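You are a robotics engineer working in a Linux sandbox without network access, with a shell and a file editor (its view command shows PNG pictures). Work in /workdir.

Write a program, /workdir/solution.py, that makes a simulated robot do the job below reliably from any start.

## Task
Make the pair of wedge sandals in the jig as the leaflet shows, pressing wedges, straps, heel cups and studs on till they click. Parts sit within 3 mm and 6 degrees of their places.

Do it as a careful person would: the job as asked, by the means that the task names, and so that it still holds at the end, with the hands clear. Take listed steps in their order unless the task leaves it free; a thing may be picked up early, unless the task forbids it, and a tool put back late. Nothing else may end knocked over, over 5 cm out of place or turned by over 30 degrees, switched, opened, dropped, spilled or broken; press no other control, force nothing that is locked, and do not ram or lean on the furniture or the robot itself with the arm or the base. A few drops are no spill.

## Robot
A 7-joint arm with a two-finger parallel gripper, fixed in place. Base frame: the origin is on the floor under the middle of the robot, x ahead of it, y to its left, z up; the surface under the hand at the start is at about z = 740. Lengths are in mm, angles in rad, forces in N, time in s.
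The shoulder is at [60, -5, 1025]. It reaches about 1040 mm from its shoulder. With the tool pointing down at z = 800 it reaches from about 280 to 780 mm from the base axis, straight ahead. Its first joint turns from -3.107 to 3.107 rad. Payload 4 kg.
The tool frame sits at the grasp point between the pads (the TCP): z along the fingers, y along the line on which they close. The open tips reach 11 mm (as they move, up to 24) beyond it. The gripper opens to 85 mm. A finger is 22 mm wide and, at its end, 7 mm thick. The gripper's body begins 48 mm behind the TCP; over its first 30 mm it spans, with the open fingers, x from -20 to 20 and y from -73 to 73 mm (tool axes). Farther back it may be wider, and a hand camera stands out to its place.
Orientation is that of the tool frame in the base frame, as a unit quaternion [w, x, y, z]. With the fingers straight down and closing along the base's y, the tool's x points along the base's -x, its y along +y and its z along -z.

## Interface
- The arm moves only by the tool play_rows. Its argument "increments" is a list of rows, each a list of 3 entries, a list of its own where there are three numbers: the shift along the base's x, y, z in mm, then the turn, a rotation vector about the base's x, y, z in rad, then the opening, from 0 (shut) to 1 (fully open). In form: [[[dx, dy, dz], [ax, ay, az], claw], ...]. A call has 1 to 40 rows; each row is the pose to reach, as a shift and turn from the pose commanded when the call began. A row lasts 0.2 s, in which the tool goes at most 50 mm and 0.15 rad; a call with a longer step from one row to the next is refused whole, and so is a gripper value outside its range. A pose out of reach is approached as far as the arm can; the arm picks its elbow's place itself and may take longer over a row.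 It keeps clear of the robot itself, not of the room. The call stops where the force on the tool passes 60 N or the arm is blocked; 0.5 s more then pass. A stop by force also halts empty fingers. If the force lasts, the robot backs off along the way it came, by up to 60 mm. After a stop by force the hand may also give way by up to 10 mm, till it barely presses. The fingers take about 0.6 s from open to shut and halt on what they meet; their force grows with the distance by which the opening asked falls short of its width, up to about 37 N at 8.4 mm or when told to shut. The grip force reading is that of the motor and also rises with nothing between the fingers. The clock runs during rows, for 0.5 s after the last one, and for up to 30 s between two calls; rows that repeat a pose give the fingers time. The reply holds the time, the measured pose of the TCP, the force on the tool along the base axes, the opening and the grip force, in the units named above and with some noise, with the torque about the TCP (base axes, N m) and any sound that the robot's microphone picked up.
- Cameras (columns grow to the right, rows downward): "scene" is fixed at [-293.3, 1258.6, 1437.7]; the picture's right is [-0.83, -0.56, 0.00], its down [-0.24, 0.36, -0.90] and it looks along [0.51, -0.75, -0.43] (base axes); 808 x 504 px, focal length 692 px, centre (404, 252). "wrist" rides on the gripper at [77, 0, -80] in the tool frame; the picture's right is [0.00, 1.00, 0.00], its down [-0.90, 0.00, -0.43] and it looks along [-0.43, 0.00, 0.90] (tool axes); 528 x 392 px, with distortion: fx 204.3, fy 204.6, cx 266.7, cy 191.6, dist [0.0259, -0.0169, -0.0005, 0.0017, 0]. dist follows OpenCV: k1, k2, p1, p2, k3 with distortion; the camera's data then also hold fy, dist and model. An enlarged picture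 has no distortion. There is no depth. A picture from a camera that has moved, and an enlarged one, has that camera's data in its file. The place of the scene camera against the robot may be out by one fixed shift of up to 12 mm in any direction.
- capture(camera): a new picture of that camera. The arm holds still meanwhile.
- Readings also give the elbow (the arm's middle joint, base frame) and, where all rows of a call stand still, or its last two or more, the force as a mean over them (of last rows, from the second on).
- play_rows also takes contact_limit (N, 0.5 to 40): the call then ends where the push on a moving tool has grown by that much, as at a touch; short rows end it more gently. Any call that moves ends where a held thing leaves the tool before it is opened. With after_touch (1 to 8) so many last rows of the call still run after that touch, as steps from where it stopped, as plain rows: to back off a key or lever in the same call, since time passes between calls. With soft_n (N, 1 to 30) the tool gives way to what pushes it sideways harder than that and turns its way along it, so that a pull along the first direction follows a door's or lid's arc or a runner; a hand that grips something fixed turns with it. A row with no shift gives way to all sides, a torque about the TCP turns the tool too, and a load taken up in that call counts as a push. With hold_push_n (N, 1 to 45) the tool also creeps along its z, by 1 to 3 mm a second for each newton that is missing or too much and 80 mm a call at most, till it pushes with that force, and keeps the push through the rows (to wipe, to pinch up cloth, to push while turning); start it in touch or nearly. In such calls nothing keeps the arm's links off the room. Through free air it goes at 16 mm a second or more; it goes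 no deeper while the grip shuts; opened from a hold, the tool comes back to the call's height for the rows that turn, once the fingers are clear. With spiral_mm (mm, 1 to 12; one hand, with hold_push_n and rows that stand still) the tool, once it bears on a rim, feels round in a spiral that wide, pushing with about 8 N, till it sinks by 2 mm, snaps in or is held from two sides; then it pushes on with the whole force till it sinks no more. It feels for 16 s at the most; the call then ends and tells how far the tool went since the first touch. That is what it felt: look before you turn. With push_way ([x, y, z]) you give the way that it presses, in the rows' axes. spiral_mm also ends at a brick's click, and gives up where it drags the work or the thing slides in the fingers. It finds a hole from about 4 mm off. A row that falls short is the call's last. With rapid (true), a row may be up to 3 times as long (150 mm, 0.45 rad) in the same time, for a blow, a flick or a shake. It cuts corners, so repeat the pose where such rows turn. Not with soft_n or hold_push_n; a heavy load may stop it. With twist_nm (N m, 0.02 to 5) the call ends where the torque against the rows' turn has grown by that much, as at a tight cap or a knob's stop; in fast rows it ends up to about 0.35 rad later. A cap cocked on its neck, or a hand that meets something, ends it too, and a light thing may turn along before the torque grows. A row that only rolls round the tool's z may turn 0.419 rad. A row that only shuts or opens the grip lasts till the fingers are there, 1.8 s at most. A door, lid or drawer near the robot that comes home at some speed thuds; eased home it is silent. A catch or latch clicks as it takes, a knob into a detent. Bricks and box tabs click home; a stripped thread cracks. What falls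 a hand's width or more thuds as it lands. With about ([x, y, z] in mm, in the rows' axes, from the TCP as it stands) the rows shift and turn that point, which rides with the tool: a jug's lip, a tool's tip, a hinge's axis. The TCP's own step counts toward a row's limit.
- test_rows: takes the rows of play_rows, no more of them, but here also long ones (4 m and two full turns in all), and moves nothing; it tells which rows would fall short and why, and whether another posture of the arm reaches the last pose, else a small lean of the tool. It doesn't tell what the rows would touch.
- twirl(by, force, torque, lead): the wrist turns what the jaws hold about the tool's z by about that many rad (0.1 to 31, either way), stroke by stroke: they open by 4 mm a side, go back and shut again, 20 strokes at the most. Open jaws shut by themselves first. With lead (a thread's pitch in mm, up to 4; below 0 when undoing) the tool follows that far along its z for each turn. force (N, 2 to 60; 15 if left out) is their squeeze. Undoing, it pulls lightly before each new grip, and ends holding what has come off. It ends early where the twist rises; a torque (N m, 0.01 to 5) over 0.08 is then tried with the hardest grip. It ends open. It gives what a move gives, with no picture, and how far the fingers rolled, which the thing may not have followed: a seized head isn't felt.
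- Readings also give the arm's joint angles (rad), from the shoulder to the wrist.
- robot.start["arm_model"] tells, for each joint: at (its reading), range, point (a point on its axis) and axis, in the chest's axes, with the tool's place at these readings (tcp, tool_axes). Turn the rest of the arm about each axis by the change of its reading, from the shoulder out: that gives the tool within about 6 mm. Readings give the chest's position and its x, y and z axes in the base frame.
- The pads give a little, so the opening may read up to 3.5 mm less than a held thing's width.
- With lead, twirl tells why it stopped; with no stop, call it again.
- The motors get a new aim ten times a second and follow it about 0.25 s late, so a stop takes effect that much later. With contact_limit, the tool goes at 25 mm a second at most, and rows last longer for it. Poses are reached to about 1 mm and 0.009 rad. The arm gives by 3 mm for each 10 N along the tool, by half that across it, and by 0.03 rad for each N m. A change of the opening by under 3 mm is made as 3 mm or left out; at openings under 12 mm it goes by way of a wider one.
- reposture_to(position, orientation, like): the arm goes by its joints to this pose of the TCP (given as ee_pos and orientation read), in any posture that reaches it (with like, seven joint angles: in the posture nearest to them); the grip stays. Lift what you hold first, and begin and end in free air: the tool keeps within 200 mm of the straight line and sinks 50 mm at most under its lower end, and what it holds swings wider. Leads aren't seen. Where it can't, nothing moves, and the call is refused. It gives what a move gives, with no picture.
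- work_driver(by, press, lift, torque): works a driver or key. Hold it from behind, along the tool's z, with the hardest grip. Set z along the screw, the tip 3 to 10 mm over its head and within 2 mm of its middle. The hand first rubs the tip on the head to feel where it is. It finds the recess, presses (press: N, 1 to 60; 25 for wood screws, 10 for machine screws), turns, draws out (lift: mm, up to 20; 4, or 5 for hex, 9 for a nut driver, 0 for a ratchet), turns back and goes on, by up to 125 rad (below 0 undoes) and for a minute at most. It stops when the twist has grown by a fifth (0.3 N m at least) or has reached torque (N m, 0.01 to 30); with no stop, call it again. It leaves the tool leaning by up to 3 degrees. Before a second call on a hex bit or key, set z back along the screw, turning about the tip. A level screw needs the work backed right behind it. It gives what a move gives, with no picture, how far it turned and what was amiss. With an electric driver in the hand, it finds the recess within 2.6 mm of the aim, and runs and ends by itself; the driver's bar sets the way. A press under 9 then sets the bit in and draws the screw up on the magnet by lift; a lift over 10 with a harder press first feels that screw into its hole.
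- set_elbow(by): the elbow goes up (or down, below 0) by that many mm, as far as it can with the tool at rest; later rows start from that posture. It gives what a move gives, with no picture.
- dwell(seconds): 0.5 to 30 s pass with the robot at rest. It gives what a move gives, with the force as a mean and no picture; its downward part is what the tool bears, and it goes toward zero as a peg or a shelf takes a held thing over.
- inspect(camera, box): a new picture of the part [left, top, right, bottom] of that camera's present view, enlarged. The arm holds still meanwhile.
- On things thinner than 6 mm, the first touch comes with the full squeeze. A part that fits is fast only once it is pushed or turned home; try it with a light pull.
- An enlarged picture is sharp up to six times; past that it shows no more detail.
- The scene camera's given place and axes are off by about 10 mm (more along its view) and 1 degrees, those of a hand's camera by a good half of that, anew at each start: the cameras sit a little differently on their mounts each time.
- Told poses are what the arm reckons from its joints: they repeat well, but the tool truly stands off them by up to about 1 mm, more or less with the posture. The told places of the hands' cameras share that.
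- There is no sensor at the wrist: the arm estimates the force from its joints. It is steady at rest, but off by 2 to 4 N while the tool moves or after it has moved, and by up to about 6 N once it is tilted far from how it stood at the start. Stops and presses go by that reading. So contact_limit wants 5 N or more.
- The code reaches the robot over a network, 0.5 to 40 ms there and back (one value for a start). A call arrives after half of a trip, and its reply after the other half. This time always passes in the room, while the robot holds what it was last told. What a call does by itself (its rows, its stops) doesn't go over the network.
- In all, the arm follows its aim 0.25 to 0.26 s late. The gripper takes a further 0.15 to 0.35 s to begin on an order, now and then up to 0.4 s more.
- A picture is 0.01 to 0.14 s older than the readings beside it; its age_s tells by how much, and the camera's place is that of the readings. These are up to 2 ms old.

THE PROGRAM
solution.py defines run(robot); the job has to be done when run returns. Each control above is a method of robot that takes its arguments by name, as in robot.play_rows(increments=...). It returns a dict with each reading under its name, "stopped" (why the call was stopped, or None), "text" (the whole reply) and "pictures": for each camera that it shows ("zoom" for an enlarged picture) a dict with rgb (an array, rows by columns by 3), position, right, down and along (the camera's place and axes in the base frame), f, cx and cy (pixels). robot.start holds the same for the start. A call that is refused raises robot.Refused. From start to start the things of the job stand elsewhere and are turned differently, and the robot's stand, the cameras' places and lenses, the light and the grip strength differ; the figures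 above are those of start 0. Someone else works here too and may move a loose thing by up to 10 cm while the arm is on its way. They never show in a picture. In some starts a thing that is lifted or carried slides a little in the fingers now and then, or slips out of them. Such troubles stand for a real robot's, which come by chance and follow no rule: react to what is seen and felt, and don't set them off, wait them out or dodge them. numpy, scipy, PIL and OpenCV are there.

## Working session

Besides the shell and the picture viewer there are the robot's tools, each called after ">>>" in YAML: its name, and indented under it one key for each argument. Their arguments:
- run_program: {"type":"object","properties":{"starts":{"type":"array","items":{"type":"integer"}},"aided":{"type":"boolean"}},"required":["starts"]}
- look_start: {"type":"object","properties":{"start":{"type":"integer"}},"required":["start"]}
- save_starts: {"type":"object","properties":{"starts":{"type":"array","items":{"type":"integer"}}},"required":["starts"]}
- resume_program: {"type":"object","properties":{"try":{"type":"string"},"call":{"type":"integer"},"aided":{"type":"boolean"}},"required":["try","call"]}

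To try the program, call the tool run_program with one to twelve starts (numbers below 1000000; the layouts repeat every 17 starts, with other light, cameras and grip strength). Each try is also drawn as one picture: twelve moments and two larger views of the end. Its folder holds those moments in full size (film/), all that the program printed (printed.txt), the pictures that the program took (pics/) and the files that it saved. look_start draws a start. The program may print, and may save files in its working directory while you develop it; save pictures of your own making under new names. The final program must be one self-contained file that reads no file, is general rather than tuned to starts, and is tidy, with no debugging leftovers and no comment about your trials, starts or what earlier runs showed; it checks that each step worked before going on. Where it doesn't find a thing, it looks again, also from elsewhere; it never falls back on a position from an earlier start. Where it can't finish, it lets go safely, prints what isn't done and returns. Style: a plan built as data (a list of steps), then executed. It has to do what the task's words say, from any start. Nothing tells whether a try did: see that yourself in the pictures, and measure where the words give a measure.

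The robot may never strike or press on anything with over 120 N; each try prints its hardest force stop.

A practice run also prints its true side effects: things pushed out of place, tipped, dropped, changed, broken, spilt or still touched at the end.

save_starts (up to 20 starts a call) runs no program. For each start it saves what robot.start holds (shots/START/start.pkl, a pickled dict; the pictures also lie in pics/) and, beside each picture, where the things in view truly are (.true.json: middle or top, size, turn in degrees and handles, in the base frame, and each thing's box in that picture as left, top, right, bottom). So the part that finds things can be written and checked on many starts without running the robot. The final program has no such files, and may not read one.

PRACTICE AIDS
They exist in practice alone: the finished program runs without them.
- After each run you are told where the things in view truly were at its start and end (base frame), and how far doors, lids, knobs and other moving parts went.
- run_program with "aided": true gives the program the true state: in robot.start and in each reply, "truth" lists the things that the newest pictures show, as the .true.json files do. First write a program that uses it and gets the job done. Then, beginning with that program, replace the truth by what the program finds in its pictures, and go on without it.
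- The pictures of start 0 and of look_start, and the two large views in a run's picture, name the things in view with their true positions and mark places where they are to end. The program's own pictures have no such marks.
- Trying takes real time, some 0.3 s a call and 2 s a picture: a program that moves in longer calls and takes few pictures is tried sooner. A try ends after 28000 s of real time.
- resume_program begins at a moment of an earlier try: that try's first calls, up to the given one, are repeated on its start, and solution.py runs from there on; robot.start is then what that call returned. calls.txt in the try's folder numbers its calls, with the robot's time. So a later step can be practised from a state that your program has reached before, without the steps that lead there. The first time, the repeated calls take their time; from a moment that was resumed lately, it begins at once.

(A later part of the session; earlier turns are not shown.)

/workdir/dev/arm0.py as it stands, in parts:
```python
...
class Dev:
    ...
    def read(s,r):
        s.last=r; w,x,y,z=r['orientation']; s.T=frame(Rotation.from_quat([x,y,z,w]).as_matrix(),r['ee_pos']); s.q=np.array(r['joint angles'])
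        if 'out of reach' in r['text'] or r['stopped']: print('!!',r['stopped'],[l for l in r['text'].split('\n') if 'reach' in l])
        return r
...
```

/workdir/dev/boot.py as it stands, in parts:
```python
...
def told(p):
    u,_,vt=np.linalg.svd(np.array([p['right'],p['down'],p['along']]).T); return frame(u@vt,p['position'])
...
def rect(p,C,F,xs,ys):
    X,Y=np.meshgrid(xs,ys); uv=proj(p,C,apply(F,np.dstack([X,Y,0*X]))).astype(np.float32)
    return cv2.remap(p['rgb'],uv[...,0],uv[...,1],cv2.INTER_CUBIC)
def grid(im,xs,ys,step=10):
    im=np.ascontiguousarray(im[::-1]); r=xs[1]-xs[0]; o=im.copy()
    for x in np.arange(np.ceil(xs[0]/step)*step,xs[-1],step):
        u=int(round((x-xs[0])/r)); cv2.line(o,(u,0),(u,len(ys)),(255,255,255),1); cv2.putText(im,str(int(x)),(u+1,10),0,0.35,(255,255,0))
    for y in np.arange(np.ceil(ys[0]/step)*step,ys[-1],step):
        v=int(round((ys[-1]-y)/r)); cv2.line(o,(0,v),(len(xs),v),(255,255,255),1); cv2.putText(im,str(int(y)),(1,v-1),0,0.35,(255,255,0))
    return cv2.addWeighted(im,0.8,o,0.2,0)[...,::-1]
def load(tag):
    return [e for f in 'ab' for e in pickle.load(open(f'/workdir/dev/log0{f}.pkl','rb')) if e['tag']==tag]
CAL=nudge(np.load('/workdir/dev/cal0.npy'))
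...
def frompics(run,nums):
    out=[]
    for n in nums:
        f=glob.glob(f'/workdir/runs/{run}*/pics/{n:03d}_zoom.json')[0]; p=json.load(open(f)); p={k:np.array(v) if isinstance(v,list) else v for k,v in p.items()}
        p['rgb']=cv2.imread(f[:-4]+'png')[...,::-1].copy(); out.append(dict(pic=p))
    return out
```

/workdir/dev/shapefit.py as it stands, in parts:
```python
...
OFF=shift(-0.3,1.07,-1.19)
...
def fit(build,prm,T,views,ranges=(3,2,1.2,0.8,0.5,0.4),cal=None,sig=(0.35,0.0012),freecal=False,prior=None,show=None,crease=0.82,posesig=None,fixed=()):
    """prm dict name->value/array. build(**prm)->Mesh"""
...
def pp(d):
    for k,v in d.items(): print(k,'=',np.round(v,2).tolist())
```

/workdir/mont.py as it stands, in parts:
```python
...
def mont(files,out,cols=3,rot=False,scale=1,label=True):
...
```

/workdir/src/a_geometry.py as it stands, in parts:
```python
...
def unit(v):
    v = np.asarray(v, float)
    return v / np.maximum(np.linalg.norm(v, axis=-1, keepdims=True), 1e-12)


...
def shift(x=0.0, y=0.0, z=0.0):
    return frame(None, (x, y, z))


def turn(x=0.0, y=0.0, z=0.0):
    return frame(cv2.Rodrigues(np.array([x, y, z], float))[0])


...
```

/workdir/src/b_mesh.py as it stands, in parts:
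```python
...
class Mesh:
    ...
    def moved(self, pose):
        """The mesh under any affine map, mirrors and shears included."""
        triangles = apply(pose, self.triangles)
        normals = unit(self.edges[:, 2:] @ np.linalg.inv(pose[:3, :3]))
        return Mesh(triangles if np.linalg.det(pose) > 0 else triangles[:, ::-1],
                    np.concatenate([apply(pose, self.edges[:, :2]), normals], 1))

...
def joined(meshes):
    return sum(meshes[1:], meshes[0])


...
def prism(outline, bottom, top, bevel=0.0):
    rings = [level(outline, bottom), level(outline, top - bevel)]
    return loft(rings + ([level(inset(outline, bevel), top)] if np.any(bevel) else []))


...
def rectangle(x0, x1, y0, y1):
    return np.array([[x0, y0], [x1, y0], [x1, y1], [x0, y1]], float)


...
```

View /workdir/tmp/a.png

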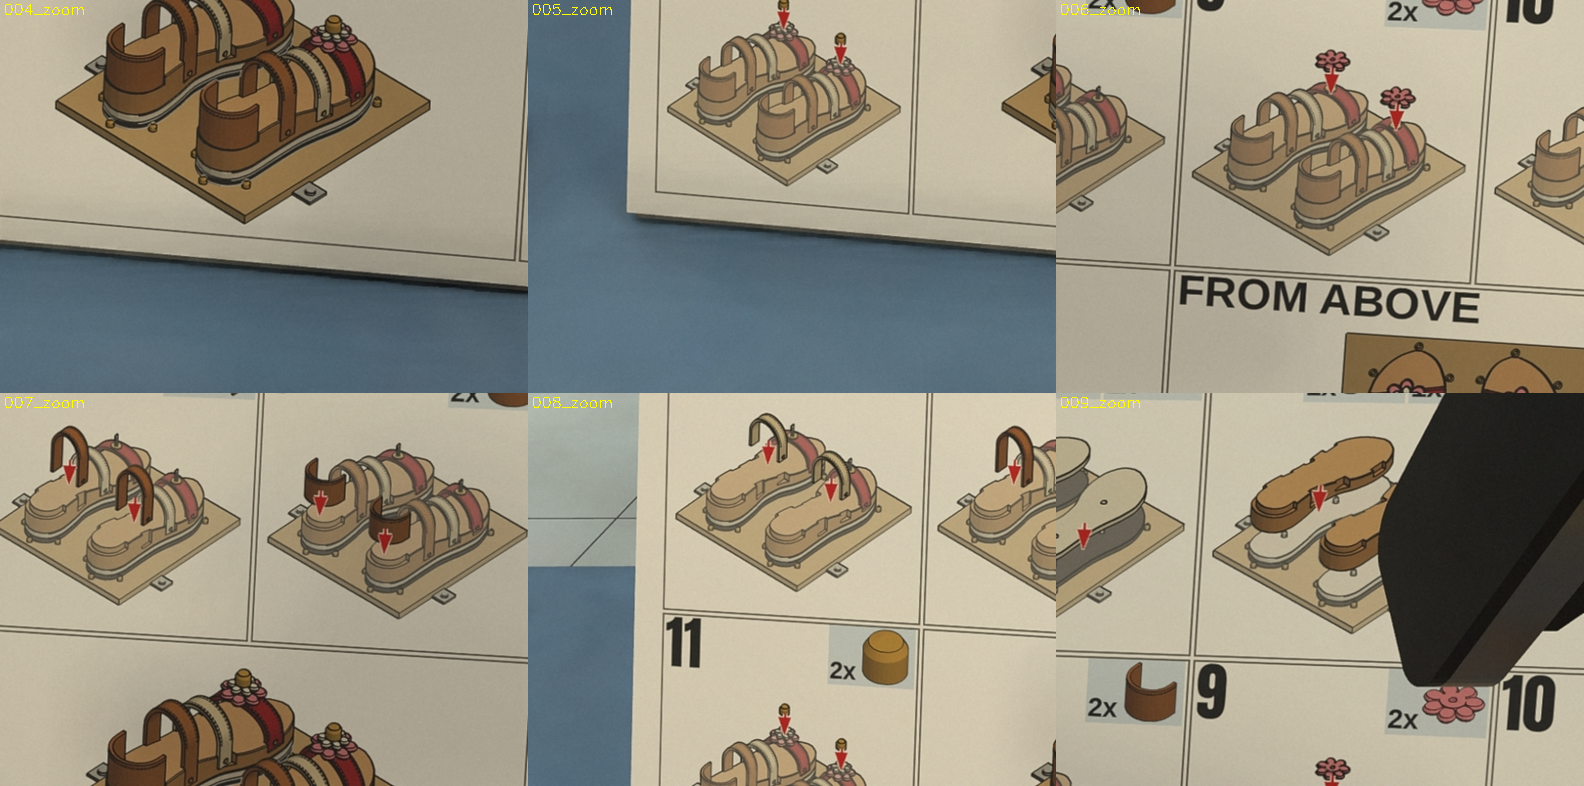

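View /workdir/tmp/b.png

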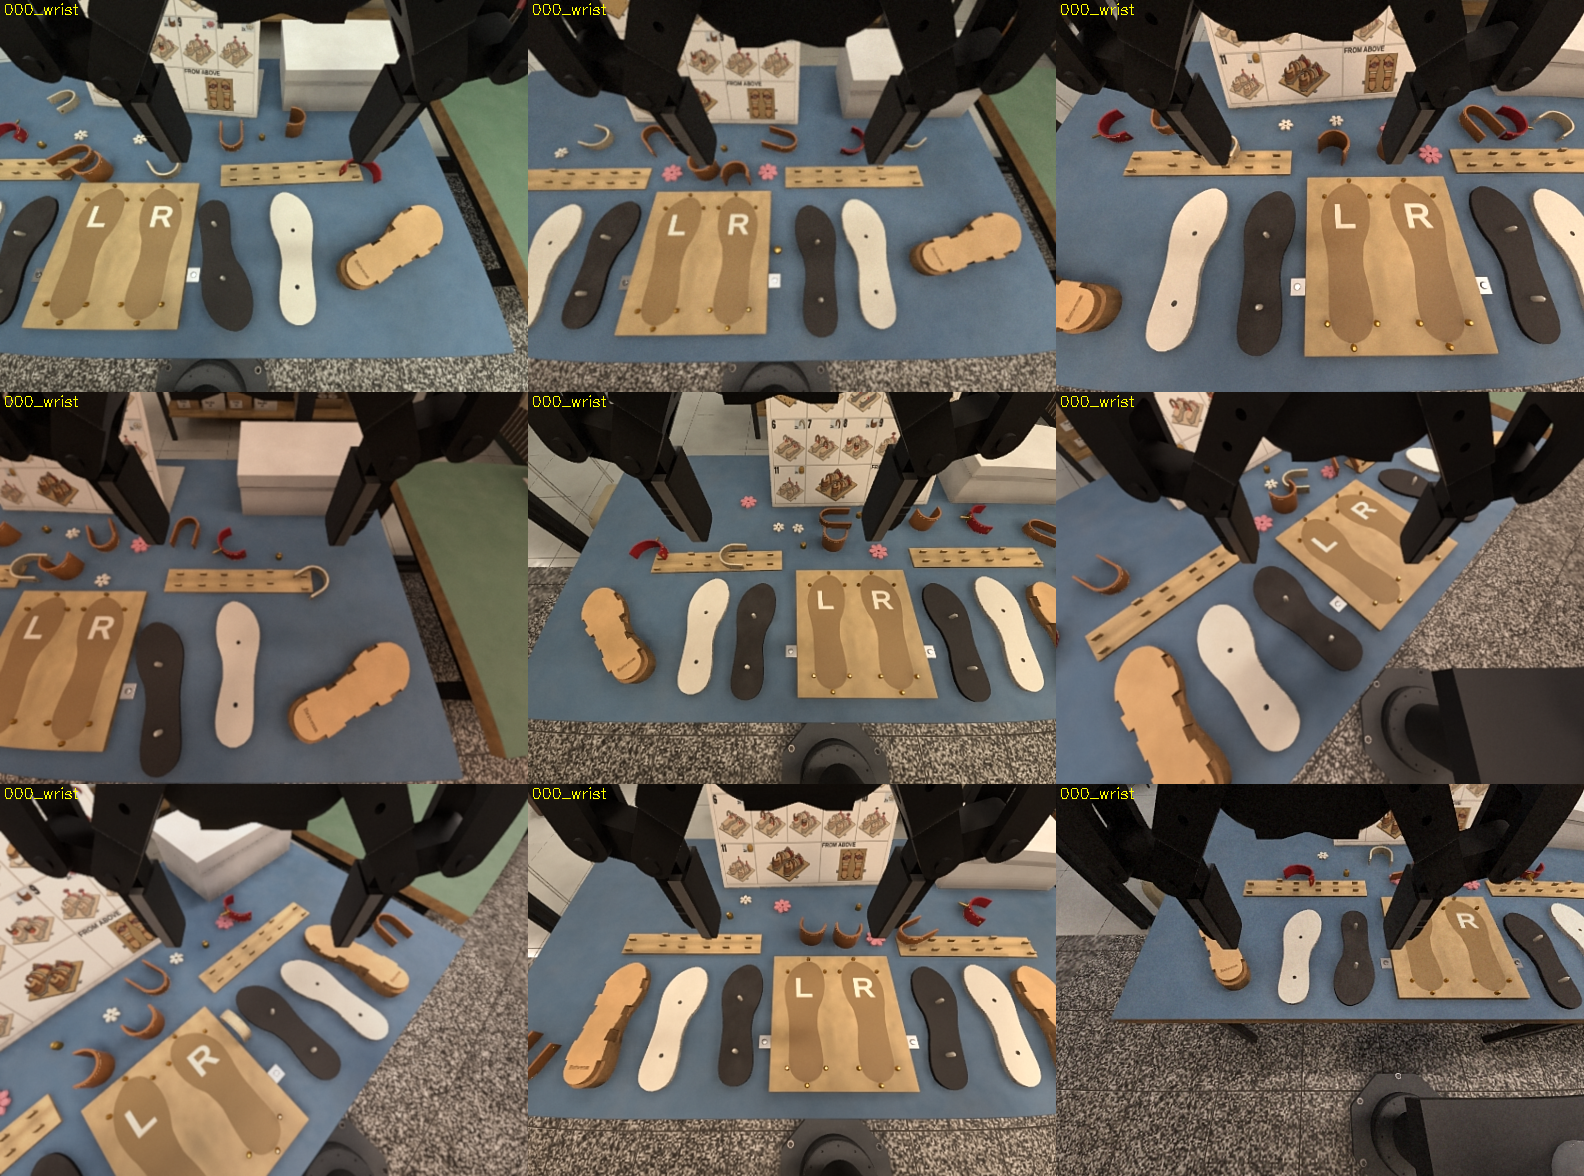

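```bash
cd /workdir
cat > dev/f7.py <<'E'
exec(open('/workdir/dev/shapefit.py').read())
ims=[]
for e,c in ((frompics('004',[12])[0],(605,350)),(load('rackR')[0],(605,-235))):
    xs=np.arange(-190,190,.3); ys=np.arange(-45,45,.3)
    ims.append(grid(rect(e['pic'],OFF@told(e['pic'])@CAL,shift(*c,756)@turn(z=-np.pi/2),xs,ys),xs,ys,20))
B=load('back'); b=[]
for i in (0,1,2,3,4,5):
    im=B[i]['pic']['rgb'][...,::-1]; b.append(cv2.copyMakeBorder(im,0,393-im.shape[0],0,528-im.shape[1],0)); print(told(B[i]['pic'])[:3,3],im.shape)
ims+=[np.hstack(b[:3]),np.hstack(b[3:])]
w=max(i.shape[1] for i in ims); cv2.imwrite('/workdir/tmp/a.png',np.vstack([np.pad(i,((0,0),(0,w-i.shape[1]),(0,0))) for i in ims]))
E
python3 dev/f7.py
```

```text
[ 598.8 -251.6 1159.6] (393, 528, 3)
[ 611.7  -57.5 1112.3] (393, 528, 3)
[ 499.2 -250.8 1083.7] (393, 528, 3)
[ 593.3   58.4 1168.1] (393, 528, 3)
[ 620.7 -157.1 1113.8] (393, 528, 3)
[ 581.6  228.4 1113.5] (393, 528, 3)
```

View /workdir/tmp/a.png

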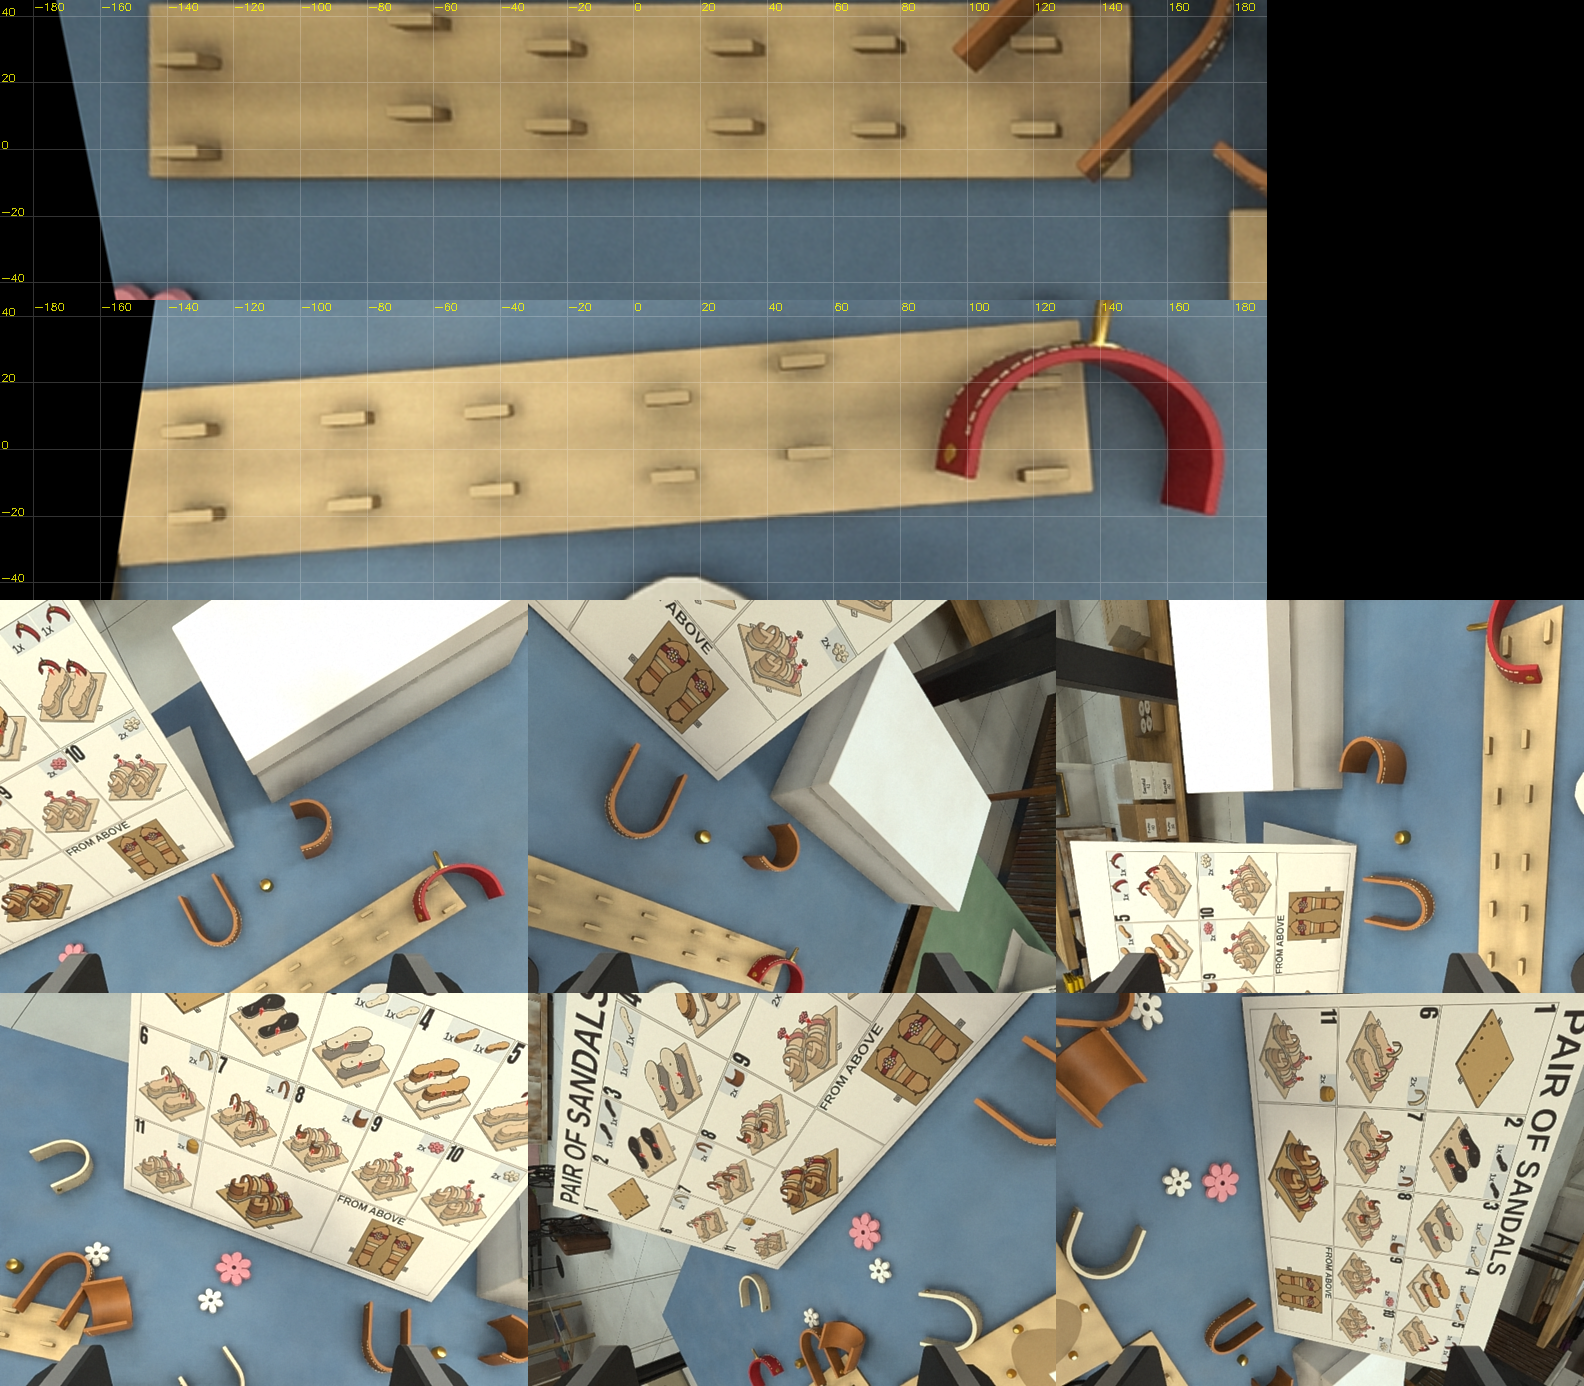

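```bash
cd /workdir; cat > dev/f8.py <<'E'
exec(open('/workdir/dev/shapefit.py').read())
MIR=np.diag([-1.,1,1,1])
def rack(l,w,t,tabs,a,b,h):
    return joined([prism(rectangle(-l,l,-w,w),0,t)]+[prism(rectangle(-a,a,-b,b)+p,t,h) for p in tabs])
tabs=np.array([[-138,27],[-138,-1],[-67,38],[-67,11],[-26,31],[-26,7],[28,31],[28,7],[72,32],[72,6],[120,32],[120,6]])-[2,18.]
V=load('rackL')+frompics('004',[12])
p,T,_=fit(rack,dict(l=150.,w=27.,t=4.,tabs=tabs,a=7.,b=2.,h=16.),shift(623,349,740.3)@turn(z=-np.pi/2),V,ranges=(6,5,4,3,2,1.2,.8,.8,.6),posesig=[9,9,.01,.001,.001,1],show=[0,1]); pp(p); a=cv2.imread('/workdir/tmp/a.png')
p2,T,_=fit(lambda **k:rack(**k).moved(MIR),p,shift(607,-222,740.3)@turn(z=-np.pi/2+.075),load('rackR'),ranges=(8,6,5,4,3,2,1.2,.8,.8,.6),posesig=[9,9,.01,.001,.001,1],show=[0,1]); pp(p2); b=cv2.imread('/workdir/tmp/a.png')
B=load('back')
def ray(i,u,v):
    q=B[i]['pic']; C=OFF@told(q)@CAL; return C[:3,3],unit(C[:3,:3]@[(u-q['cx'])/q['f'],(v-q['cy'])/q['f'],1])
def tri(*obs):
    A=np.zeros((3,3)); c=np.zeros(3)
    for i,u,v in obs:
        o,d=ray(i,u-528*(i%3),v-600-393*(i//3)); M=np.eye(3)-np.outer(d,d); A+=M; c+=M@o
    return np.linalg.solve(A,c)
def on(z,i,u,v):
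    o,d=ray(i,u-528*(i%3),v-600-393*(i//3)); return o+d*(z-o[2])/d[2]
print('leaf LR',tri((0,234,846),(1,718,780),(2,1356,846),(3,431,1302),(5,1275,1332)))
print('leaf LL',tri((3,125,1190),(4,779,1269)))
print('leaf UR',tri((2,1070,841),(5,1470,1372)), 'UL',on(1000,4,553,1208),on(1020,4,553,1208))
print('box top FL',tri((0,249,765),(1,829,783),(2,1274,790)),'BL',tri((0,172,628),(1,890,642),(2,1187,793)),'bottom',tri((0,272,803),(1,771,797),(2,1343,788)))
for z in (830,840,850): print([on(z,1,*u) for u in ((829,783),(890,642),(992,802),(958,911))])
mont([a,b],'/workdir/tmp/a.png',1,scale=.9)
E
python3 dev/f8.py
```

```text
n 1599 med|r| 0.59 inl 0.28 pos [625.283 350.301 740.3  ] rot [ -0.004  -0.007 -89.914] dv rms [0.127 0.096 0.01  0.403 0.516 0.551]
l = 150.43
w = 26.63
t = 4.5
tabs = [[-141.11, 7.09], [-140.82, -20.42], [-69.45, 19.29], [-69.67, -8.36], [-27.88, 12.29], [-27.87, -11.57], [25.67, 12.22], [26.09, -11.39], [70.22, 13.66], [70.5, -12.43], [119.06, 13.39], [118.19, -11.72]]
a = 6.96
b = 1.07
h = 12.62
n 1349 med|r| 0.091 inl 0.69 pos [ 606.72  -218.925  740.3  ] rot [ -0.011  -0.014 -85.643] dv rms [0.111 0.039 0.02  0.197 0.345 0.38 ]
l = 156.26
w = 26.82
t = 4.15
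tabs = [[-140.97, 8.22], [-140.55, -20.19], [-69.25, 20.1], [-69.27, -7.93], [-27.03, 12.04], [-26.98, -12.06], [25.92, 11.91], [27.23, -11.96], [70.72, 12.82], [70.84, -12.97], [119.19, 12.85], [119.25, -12.93]]
a = 6.58
b = 1.34
h = 9.36
leaf LR [ 778.259 -189.052  745.988]
leaf LL [820.332 226.746 743.969]
leaf UR [ 929.944 -204.108 1000.419] UL [ 986.91   234.291 1000.   ] [ 916.518  160.808 1020.   ]
box top FL [ 800.149 -252.963  847.904] BL [ 992.74  -252.565  850.498] bottom [ 804.343 -256.252  742.837]
[array([ 815.974, -266.592,  830.   ]), array([1020.831, -266.59 ,  830.   ]), array([1028.575, -606.729,  830.   ]), array([ 815.812, -601.664,  830.   ])]
[array([ 808.664, -259.389,  840.   ]), array([1006.182, -259.387,  840.   ]), array([1013.649, -587.342,  840.   ]), array([ 808.508, -582.458,  840.   ])]
[array([ 801.354, -252.186,  850.   ]), array([ 991.534, -252.184,  850.   ]), array([ 998.724, -567.954,  850.   ]), array([ 801.204, -563.252,  850.   ])]
```

View /workdir/tmp/a.png

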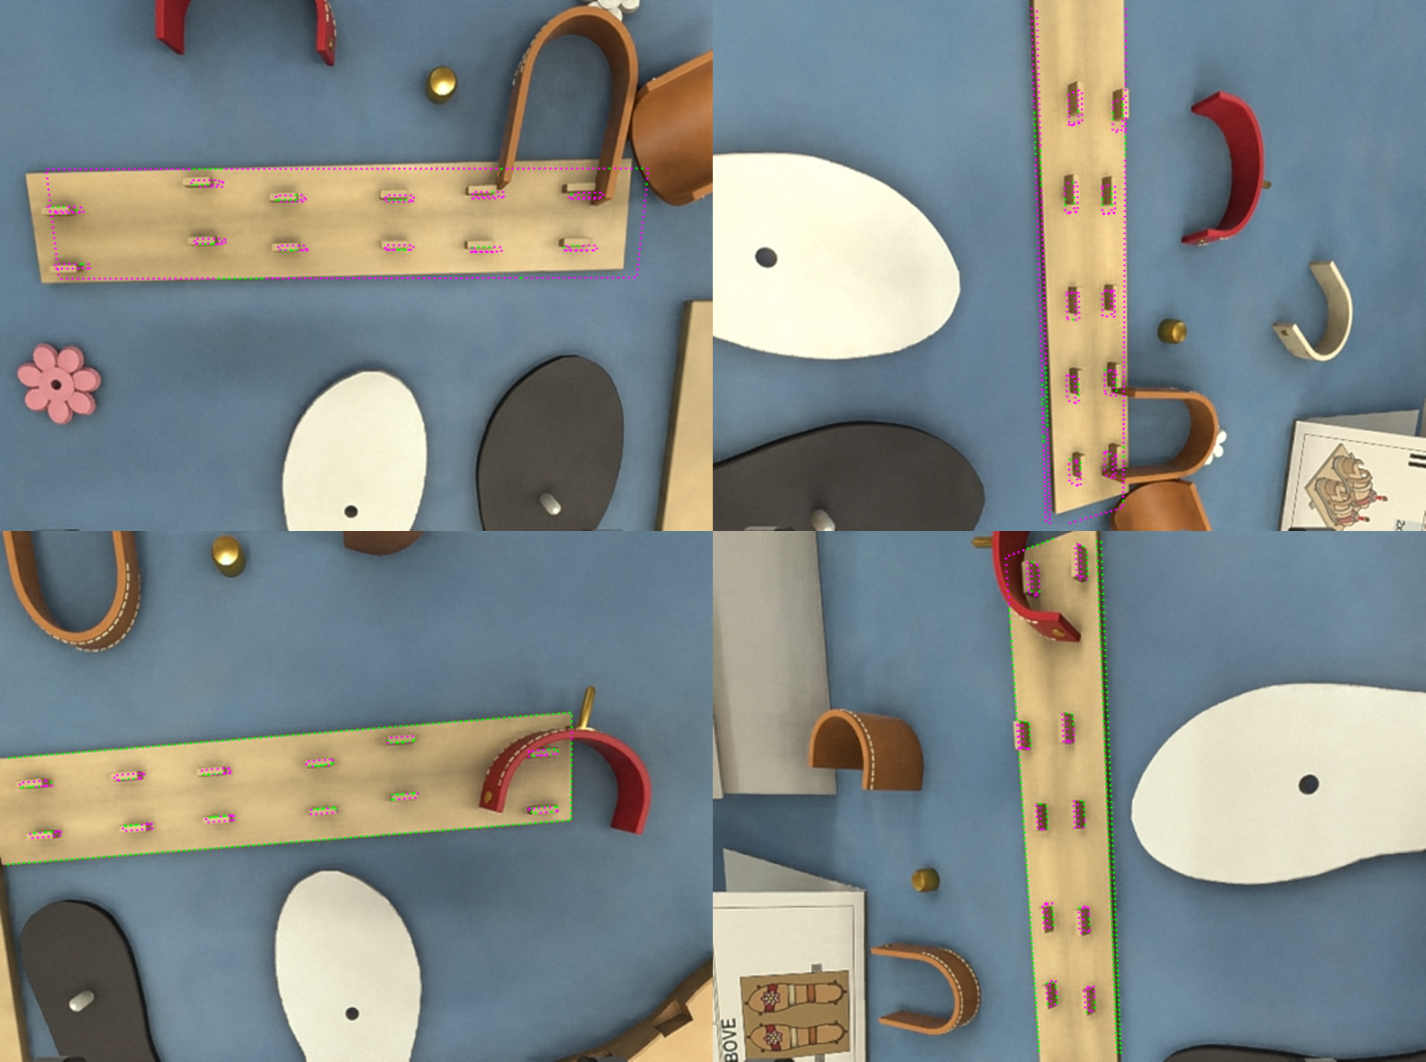

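```bash
cd /workdir; cat > dev/f8.py <<'E'
exec(open('/workdir/dev/shapefit.py').read())
MIR=np.diag([-1.,1,1,1])
def rack(l,w,t,tabs,a,b,h):
    return joined([prism(rectangle(-l,l,-w,w),0,t)]+[prism(rectangle(-a,a,-b,b)+p,t,h) for p in tabs])
tabs=np.array([[-140.97, 8.22], [-140.55, -20.19], [-69.25, 20.1], [-69.27, -7.93], [-27.03, 12.04], [-26.98, -12.06], [25.92, 11.91], [27.23, -11.96], [70.72, 12.82], [70.84, -12.97], [119.19, 12.85], [119.25, -12.93]])+[-3,0]
for h in (11.,14.):
    p,T,_=fit(rack,dict(l=154.,w=26.8,t=4.15,tabs=tabs,a=7.,b=2.,h=h),shift(628,361,740.3)@turn(z=-np.pi/2),load('rackL'),ranges=(6,5,4,3,2,1.2),posesig=[9,9,.01,.001,.001,1],fixed=('a','b','h','tabs','t'))
    p,T,_=fit(rack,p,T,load('rackL'),ranges=(5,4,3,2,1.2),posesig=[9,9,.01,.001,.001,1],fixed=('a','b','h','t'))
    p,T,_=fit(rack,p,T,load('rackL'),ranges=(1.2,1,1,.8,.8),posesig=[9,9,.01,.001,.001,1],show=[0,1]); pp(p)
E
python3 dev/f8.py
```

```text
n 1273 med|r| 0.109 inl 0.69 pos [626.765 359.635 740.3  ] rot [ -0.007  -0.009 -88.621] dv rms [0.093 0.087 0.041 0.296 0.265 0.119]
n 1277 med|r| 0.066 inl 0.73 pos [626.735 359.664 740.3  ] rot [ -0.013  -0.019 -88.621] dv rms [0.09  0.088 0.046 0.294 0.298 0.09 ]
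n 1280 med|r| 0.054 inl 0.79 pos [626.752 359.603 740.3  ] rot [ -0.013  -0.025 -88.619] dv rms [0.08  0.083 0.04  0.288 0.327 0.125]
l = 151.66
w = 26.81
t = 4.07
tabs = [[-143.88, 8.57], [-143.53, -19.89], [-72.57, 20.33], [-72.83, -7.67], [-29.54, 12.3], [-29.62, -11.78], [22.99, 12.39], [24.3, -11.64], [68.18, 13.15], [67.5, -12.66], [116.92, 13.16], [116.71, -12.78]]
a = 6.92
b = 1.57
h = 11.49
n 1263 med|r| 0.092 inl 0.71 pos [626.751 359.669 740.3  ] rot [ -0.007  -0.01  -88.618] dv rms [0.087 0.088 0.046 0.3   0.262 0.099]
n 1275 med|r| 0.065 inl 0.73 pos [626.748 359.644 740.3  ] rot [ -0.012  -0.022 -88.62 ] dv rms [0.094 0.087 0.037 0.289 0.301 0.118]
n 1274 med|r| 0.054 inl 0.82 pos [626.745 359.592 740.3  ] rot [ -0.009  -0.028 -88.619] dv rms [0.082 0.082 0.03  0.283 0.346 0.102]
l = 151.64
w = 26.81
t = 4.09
tabs = [[-145.29, 8.69], [-143.92, -19.88], [-72.43, 20.4], [-72.47, -7.65], [-29.5, 12.2], [-29.58, -11.78], [23.44, 12.12], [24.1, -11.61], [67.55, 13.03], [67.36, -12.72], [116.73, 12.99], [116.6, -12.81]]
a = 6.92
b = 1.63
h = 12.6
```

View /workdir/tmp/a.png

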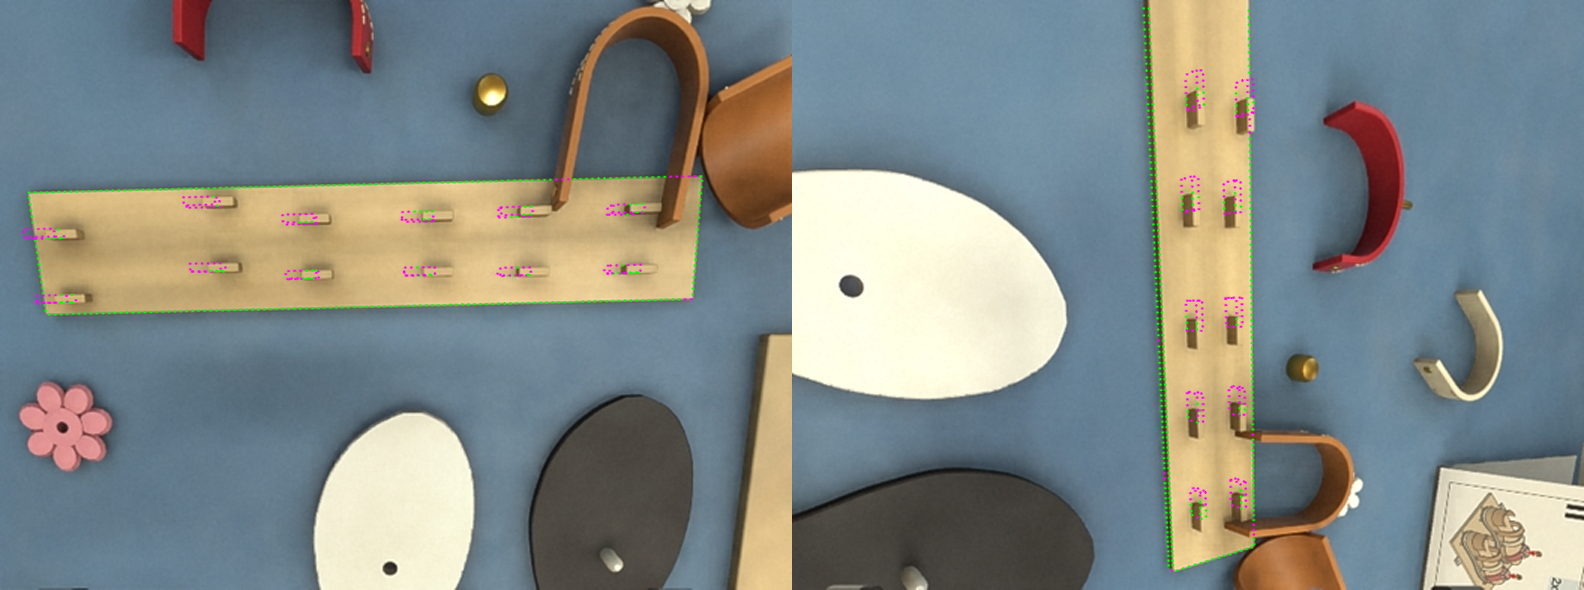

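```bash
cd /workdir; sed -i 's/+\[-3,0\]/+[4.5,0]/; s/l=154./l=151.65/' dev/f8.py; python3 dev/f8.py | grep -v '^n '
```

```text
l = 151.65
w = 26.81
t = 4.1
tabs = [[-135.56, 8.13], [-135.69, -19.97], [-64.54, 20.14], [-64.62, -7.76], [-22.65, 12.06], [-22.54, -11.81], [32.37, 12.03], [32.37, -11.67], [75.73, 13.08], [75.7, -12.63], [124.15, 13.02], [124.23, -12.76]]
a = 6.83
b = 1.64
h = 12.57
l = 151.66
w = 26.81
t = 4.12
tabs = [[-135.51, 8.09], [-135.54, -19.97], [-64.64, 20.06], [-64.55, -7.81], [-22.63, 11.99], [-22.57, -11.84], [32.35, 12.02], [32.29, -11.65], [75.75, 13.04], [75.69, -12.68], [124.04, 13.03], [124.18, -12.8]]
a = 6.83
b = 1.68
h = 12.75
```

```bash
cd /workdir; cat > dev/t1.py <<'E'
exec(open('/workdir/dev/boot.py').read())
def tab(rgb):
    l=np.log(rgb.reshape(-1,3)+6.); b=l[:,2]-l[:,0]; m=b>0.22
    return m.mean().round(2),np.exp(np.median(l[m],0)).round()-6, np.median(b[m]).round(2), np.median((l[:,1]-(l[:,0]+l[:,2])/2)[m]).round(3), rgb.mean().round()
for t in ('jig','mid','out','flower','back'):
    for e in load(t)[:4]: print(t,*tab(e['pic']['rgb']))
for s in range(17):
    st=pickle.load(open(f'/workdir/shots/{s}/start.pkl','rb')); p=st['pictures']['wrist']; print(s,*tab(p['rgb']),p['f'],p.get('fy'),p['cx'],p['cy'],st['ee_pos'],st['grip_width'])
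print({k:v for k,v in p.items() if k!='rgb'})
E
python3 dev/t1.py; python3 - <<'E'
import cv2
im=cv2.imread('/workdir/shots/7/pics/000_wrist.png')[200:392]
im=((im/255.)**0.45*255).astype('uint8')
cv2.imwrite('/workdir/tmp/a.png',cv2.resize(im,None,fx=2.8,fy=2.8,interpolation=cv2.INTER_CUBIC))
E
```

```text
jig 0.21 [ 79.  97. 109.] 0.3 0.041 110.0
jig 0.2 [ 87. 107. 121.] 0.31 0.042 125.0
jig 0.2 [ 75.  93. 105.] 0.31 0.043 109.0
jig 0.19 [ 79.  97. 108.] 0.29 0.042 110.0
mid 0.57 [ 82. 101. 113.] 0.29 0.044 119.0
mid 0.63 [ 85. 104. 117.] 0.29 0.043 128.0
mid 0.56 [ 83. 103. 116.] 0.32 0.047 119.0
mid 0.41 [ 86. 105. 117.] 0.29 0.039 121.0
out 0.47 [ 78.  95. 107.] 0.3 0.045 86.0
out 0.46 [ 76.  94. 106.] 0.3 0.043 94.0
out 0.37 [ 82. 102. 115.] 0.32 0.045 100.0
out 0.35 [ 85. 104. 117.] 0.29 0.04 104.0
flower 0.62 [ 84. 102. 114.] 0.28 0.04 110.0
flower 0.64 [102. 129. 145.] 0.33 0.052 135.0
flower 0.7 [ 98. 120. 133.] 0.29 0.048 118.0
flower 0.69 [ 98. 121. 135.] 0.28 0.044 116.0
back 0.38 [112. 138. 154.] 0.31 0.045 169.0
back 0.31 [ 95. 118. 132.] 0.31 0.044 129.0
back 0.3 [112. 139. 158.] 0.32 0.046 158.0
back 0.35 [111. 138. 157.] 0.32 0.045 170.0
0 0.31 [ 94. 116. 131.] 0.3 0.045 104.0 204.3 204.6 266.7 191.6 [443.0, -206.5, 1045.5] 85.2
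1 0.23 [ 91. 107. 119.] 0.25 0.022 96.0 204.3 204.6 266.7 191.6 [455.7, -62.4, 1058.2] 85.1
2 0.05 [ 95. 109. 122.] 0.23 0.011 100.0 204.3 204.6 266.7 191.6 [416.5, 109.6, 983.2] 85.3
3 0.0 [nan nan nan] nan nan 84.0 204.3 204.6 266.7 191.6 [483.5, -193.6, 1047.1] 85.1
4 0.02 [ 86. 101. 109.] 0.23 0.036 98.0 204.3 204.6 266.7 191.6 [421.3, 184.7, 1075.7] 85.2
5 0.1 [ 95. 108. 122.] 0.24 -0.001 87.0 204.3 204.6 266.7 191.6 [206.5, 411.5, 978.3] 85.1
6 0.14 [100. 116. 132.] 0.26 0.001 109.0 204.3 204.6 266.7 191.6 [443.9, 291.7, 1041.2] 85.3
7 0.02 [ 95. 109. 120.] 0.23 0.02 105.0 204.3 204.6 266.7 191.6 [420.7, 185.6, 1043.3] 85.3
8 0.13 [ 92. 106. 121.] 0.26 0.004 77.0 204.3 204.6 266.7 191.6 [263.8, 376.9, 1018.6] 85.2
9 0.32 [ 91. 108. 122.] 0.27 0.022 98.0 204.3 204.6 266.7 191.6 [493.7, 227.3, 999.5] 85.2
10 0.34 [70. 85. 95.] 0.28 0.04 87.0 204.3 204.6 266.7 191.6 [485.8, 243.2, 1011.4] 85.1
11 0.39 [ 87. 110. 132.] 0.39 0.02 109.0 204.3 204.6 266.7 191.6 [483.7, 249.3, 1006.3] 85.1
12 0.32 [102. 120. 141.] 0.31 0.003 123.0 204.3 204.6 266.7 191.6 [535.7, 92.8, 1006.5] 85.2
13 0.15 [111. 129. 144.] 0.25 0.022 130.0 204.3 204.6 266.7 191.6 [446.5, 310.5, 985.1] 85.0
14 0.07 [ 98. 114. 126.] 0.23 0.023 110.0 204.3 204.6 266.7 191.6 [403.1, 360.7, 993.0] 85.2
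15 0.19 [105. 127. 144.] 0.29 0.03 111.0 204.3 204.6 266.7 191.6 [287.4, 361.0, 1088.1] 85.1
16 0.17 [110. 128. 152.] 0.31 -0.012 97.0 204.3 204.6 266.7 191.6 [193.5, 416.5, 1074.9] 85.2
{'position': array([ 116.9,  418. , 1156. ]), 'right': array([ 0.   ,  1.   , -0.001]), 'down': array([0.903, 0.   , 0.43 ]), 'along': array([ 0.43 , -0.001, -0.903]), 'f': 204.3, 'cx': 266.7, 'cy': 191.6, 'fy': 204.6, 'dist': array([ 0.026, -0.017, -0.001,  0.002,  0.   ]), 'model': 'radial', 'age_s': 0.037}
numpy/_core/fromnumeric.py:3860: RuntimeWarning: Mean of empty slice.
  return _methods._mean(a, axis=axis, dtype=dtype,
numpy/_core/_methods.py:136: RuntimeWarning: invalid value encountered in divide
  ret = um.true_divide(
numpy/_core/_methods.py:144: RuntimeWarning: invalid value encountered in scalar divide
  ret = ret.dtype.type(ret / rcount)
```

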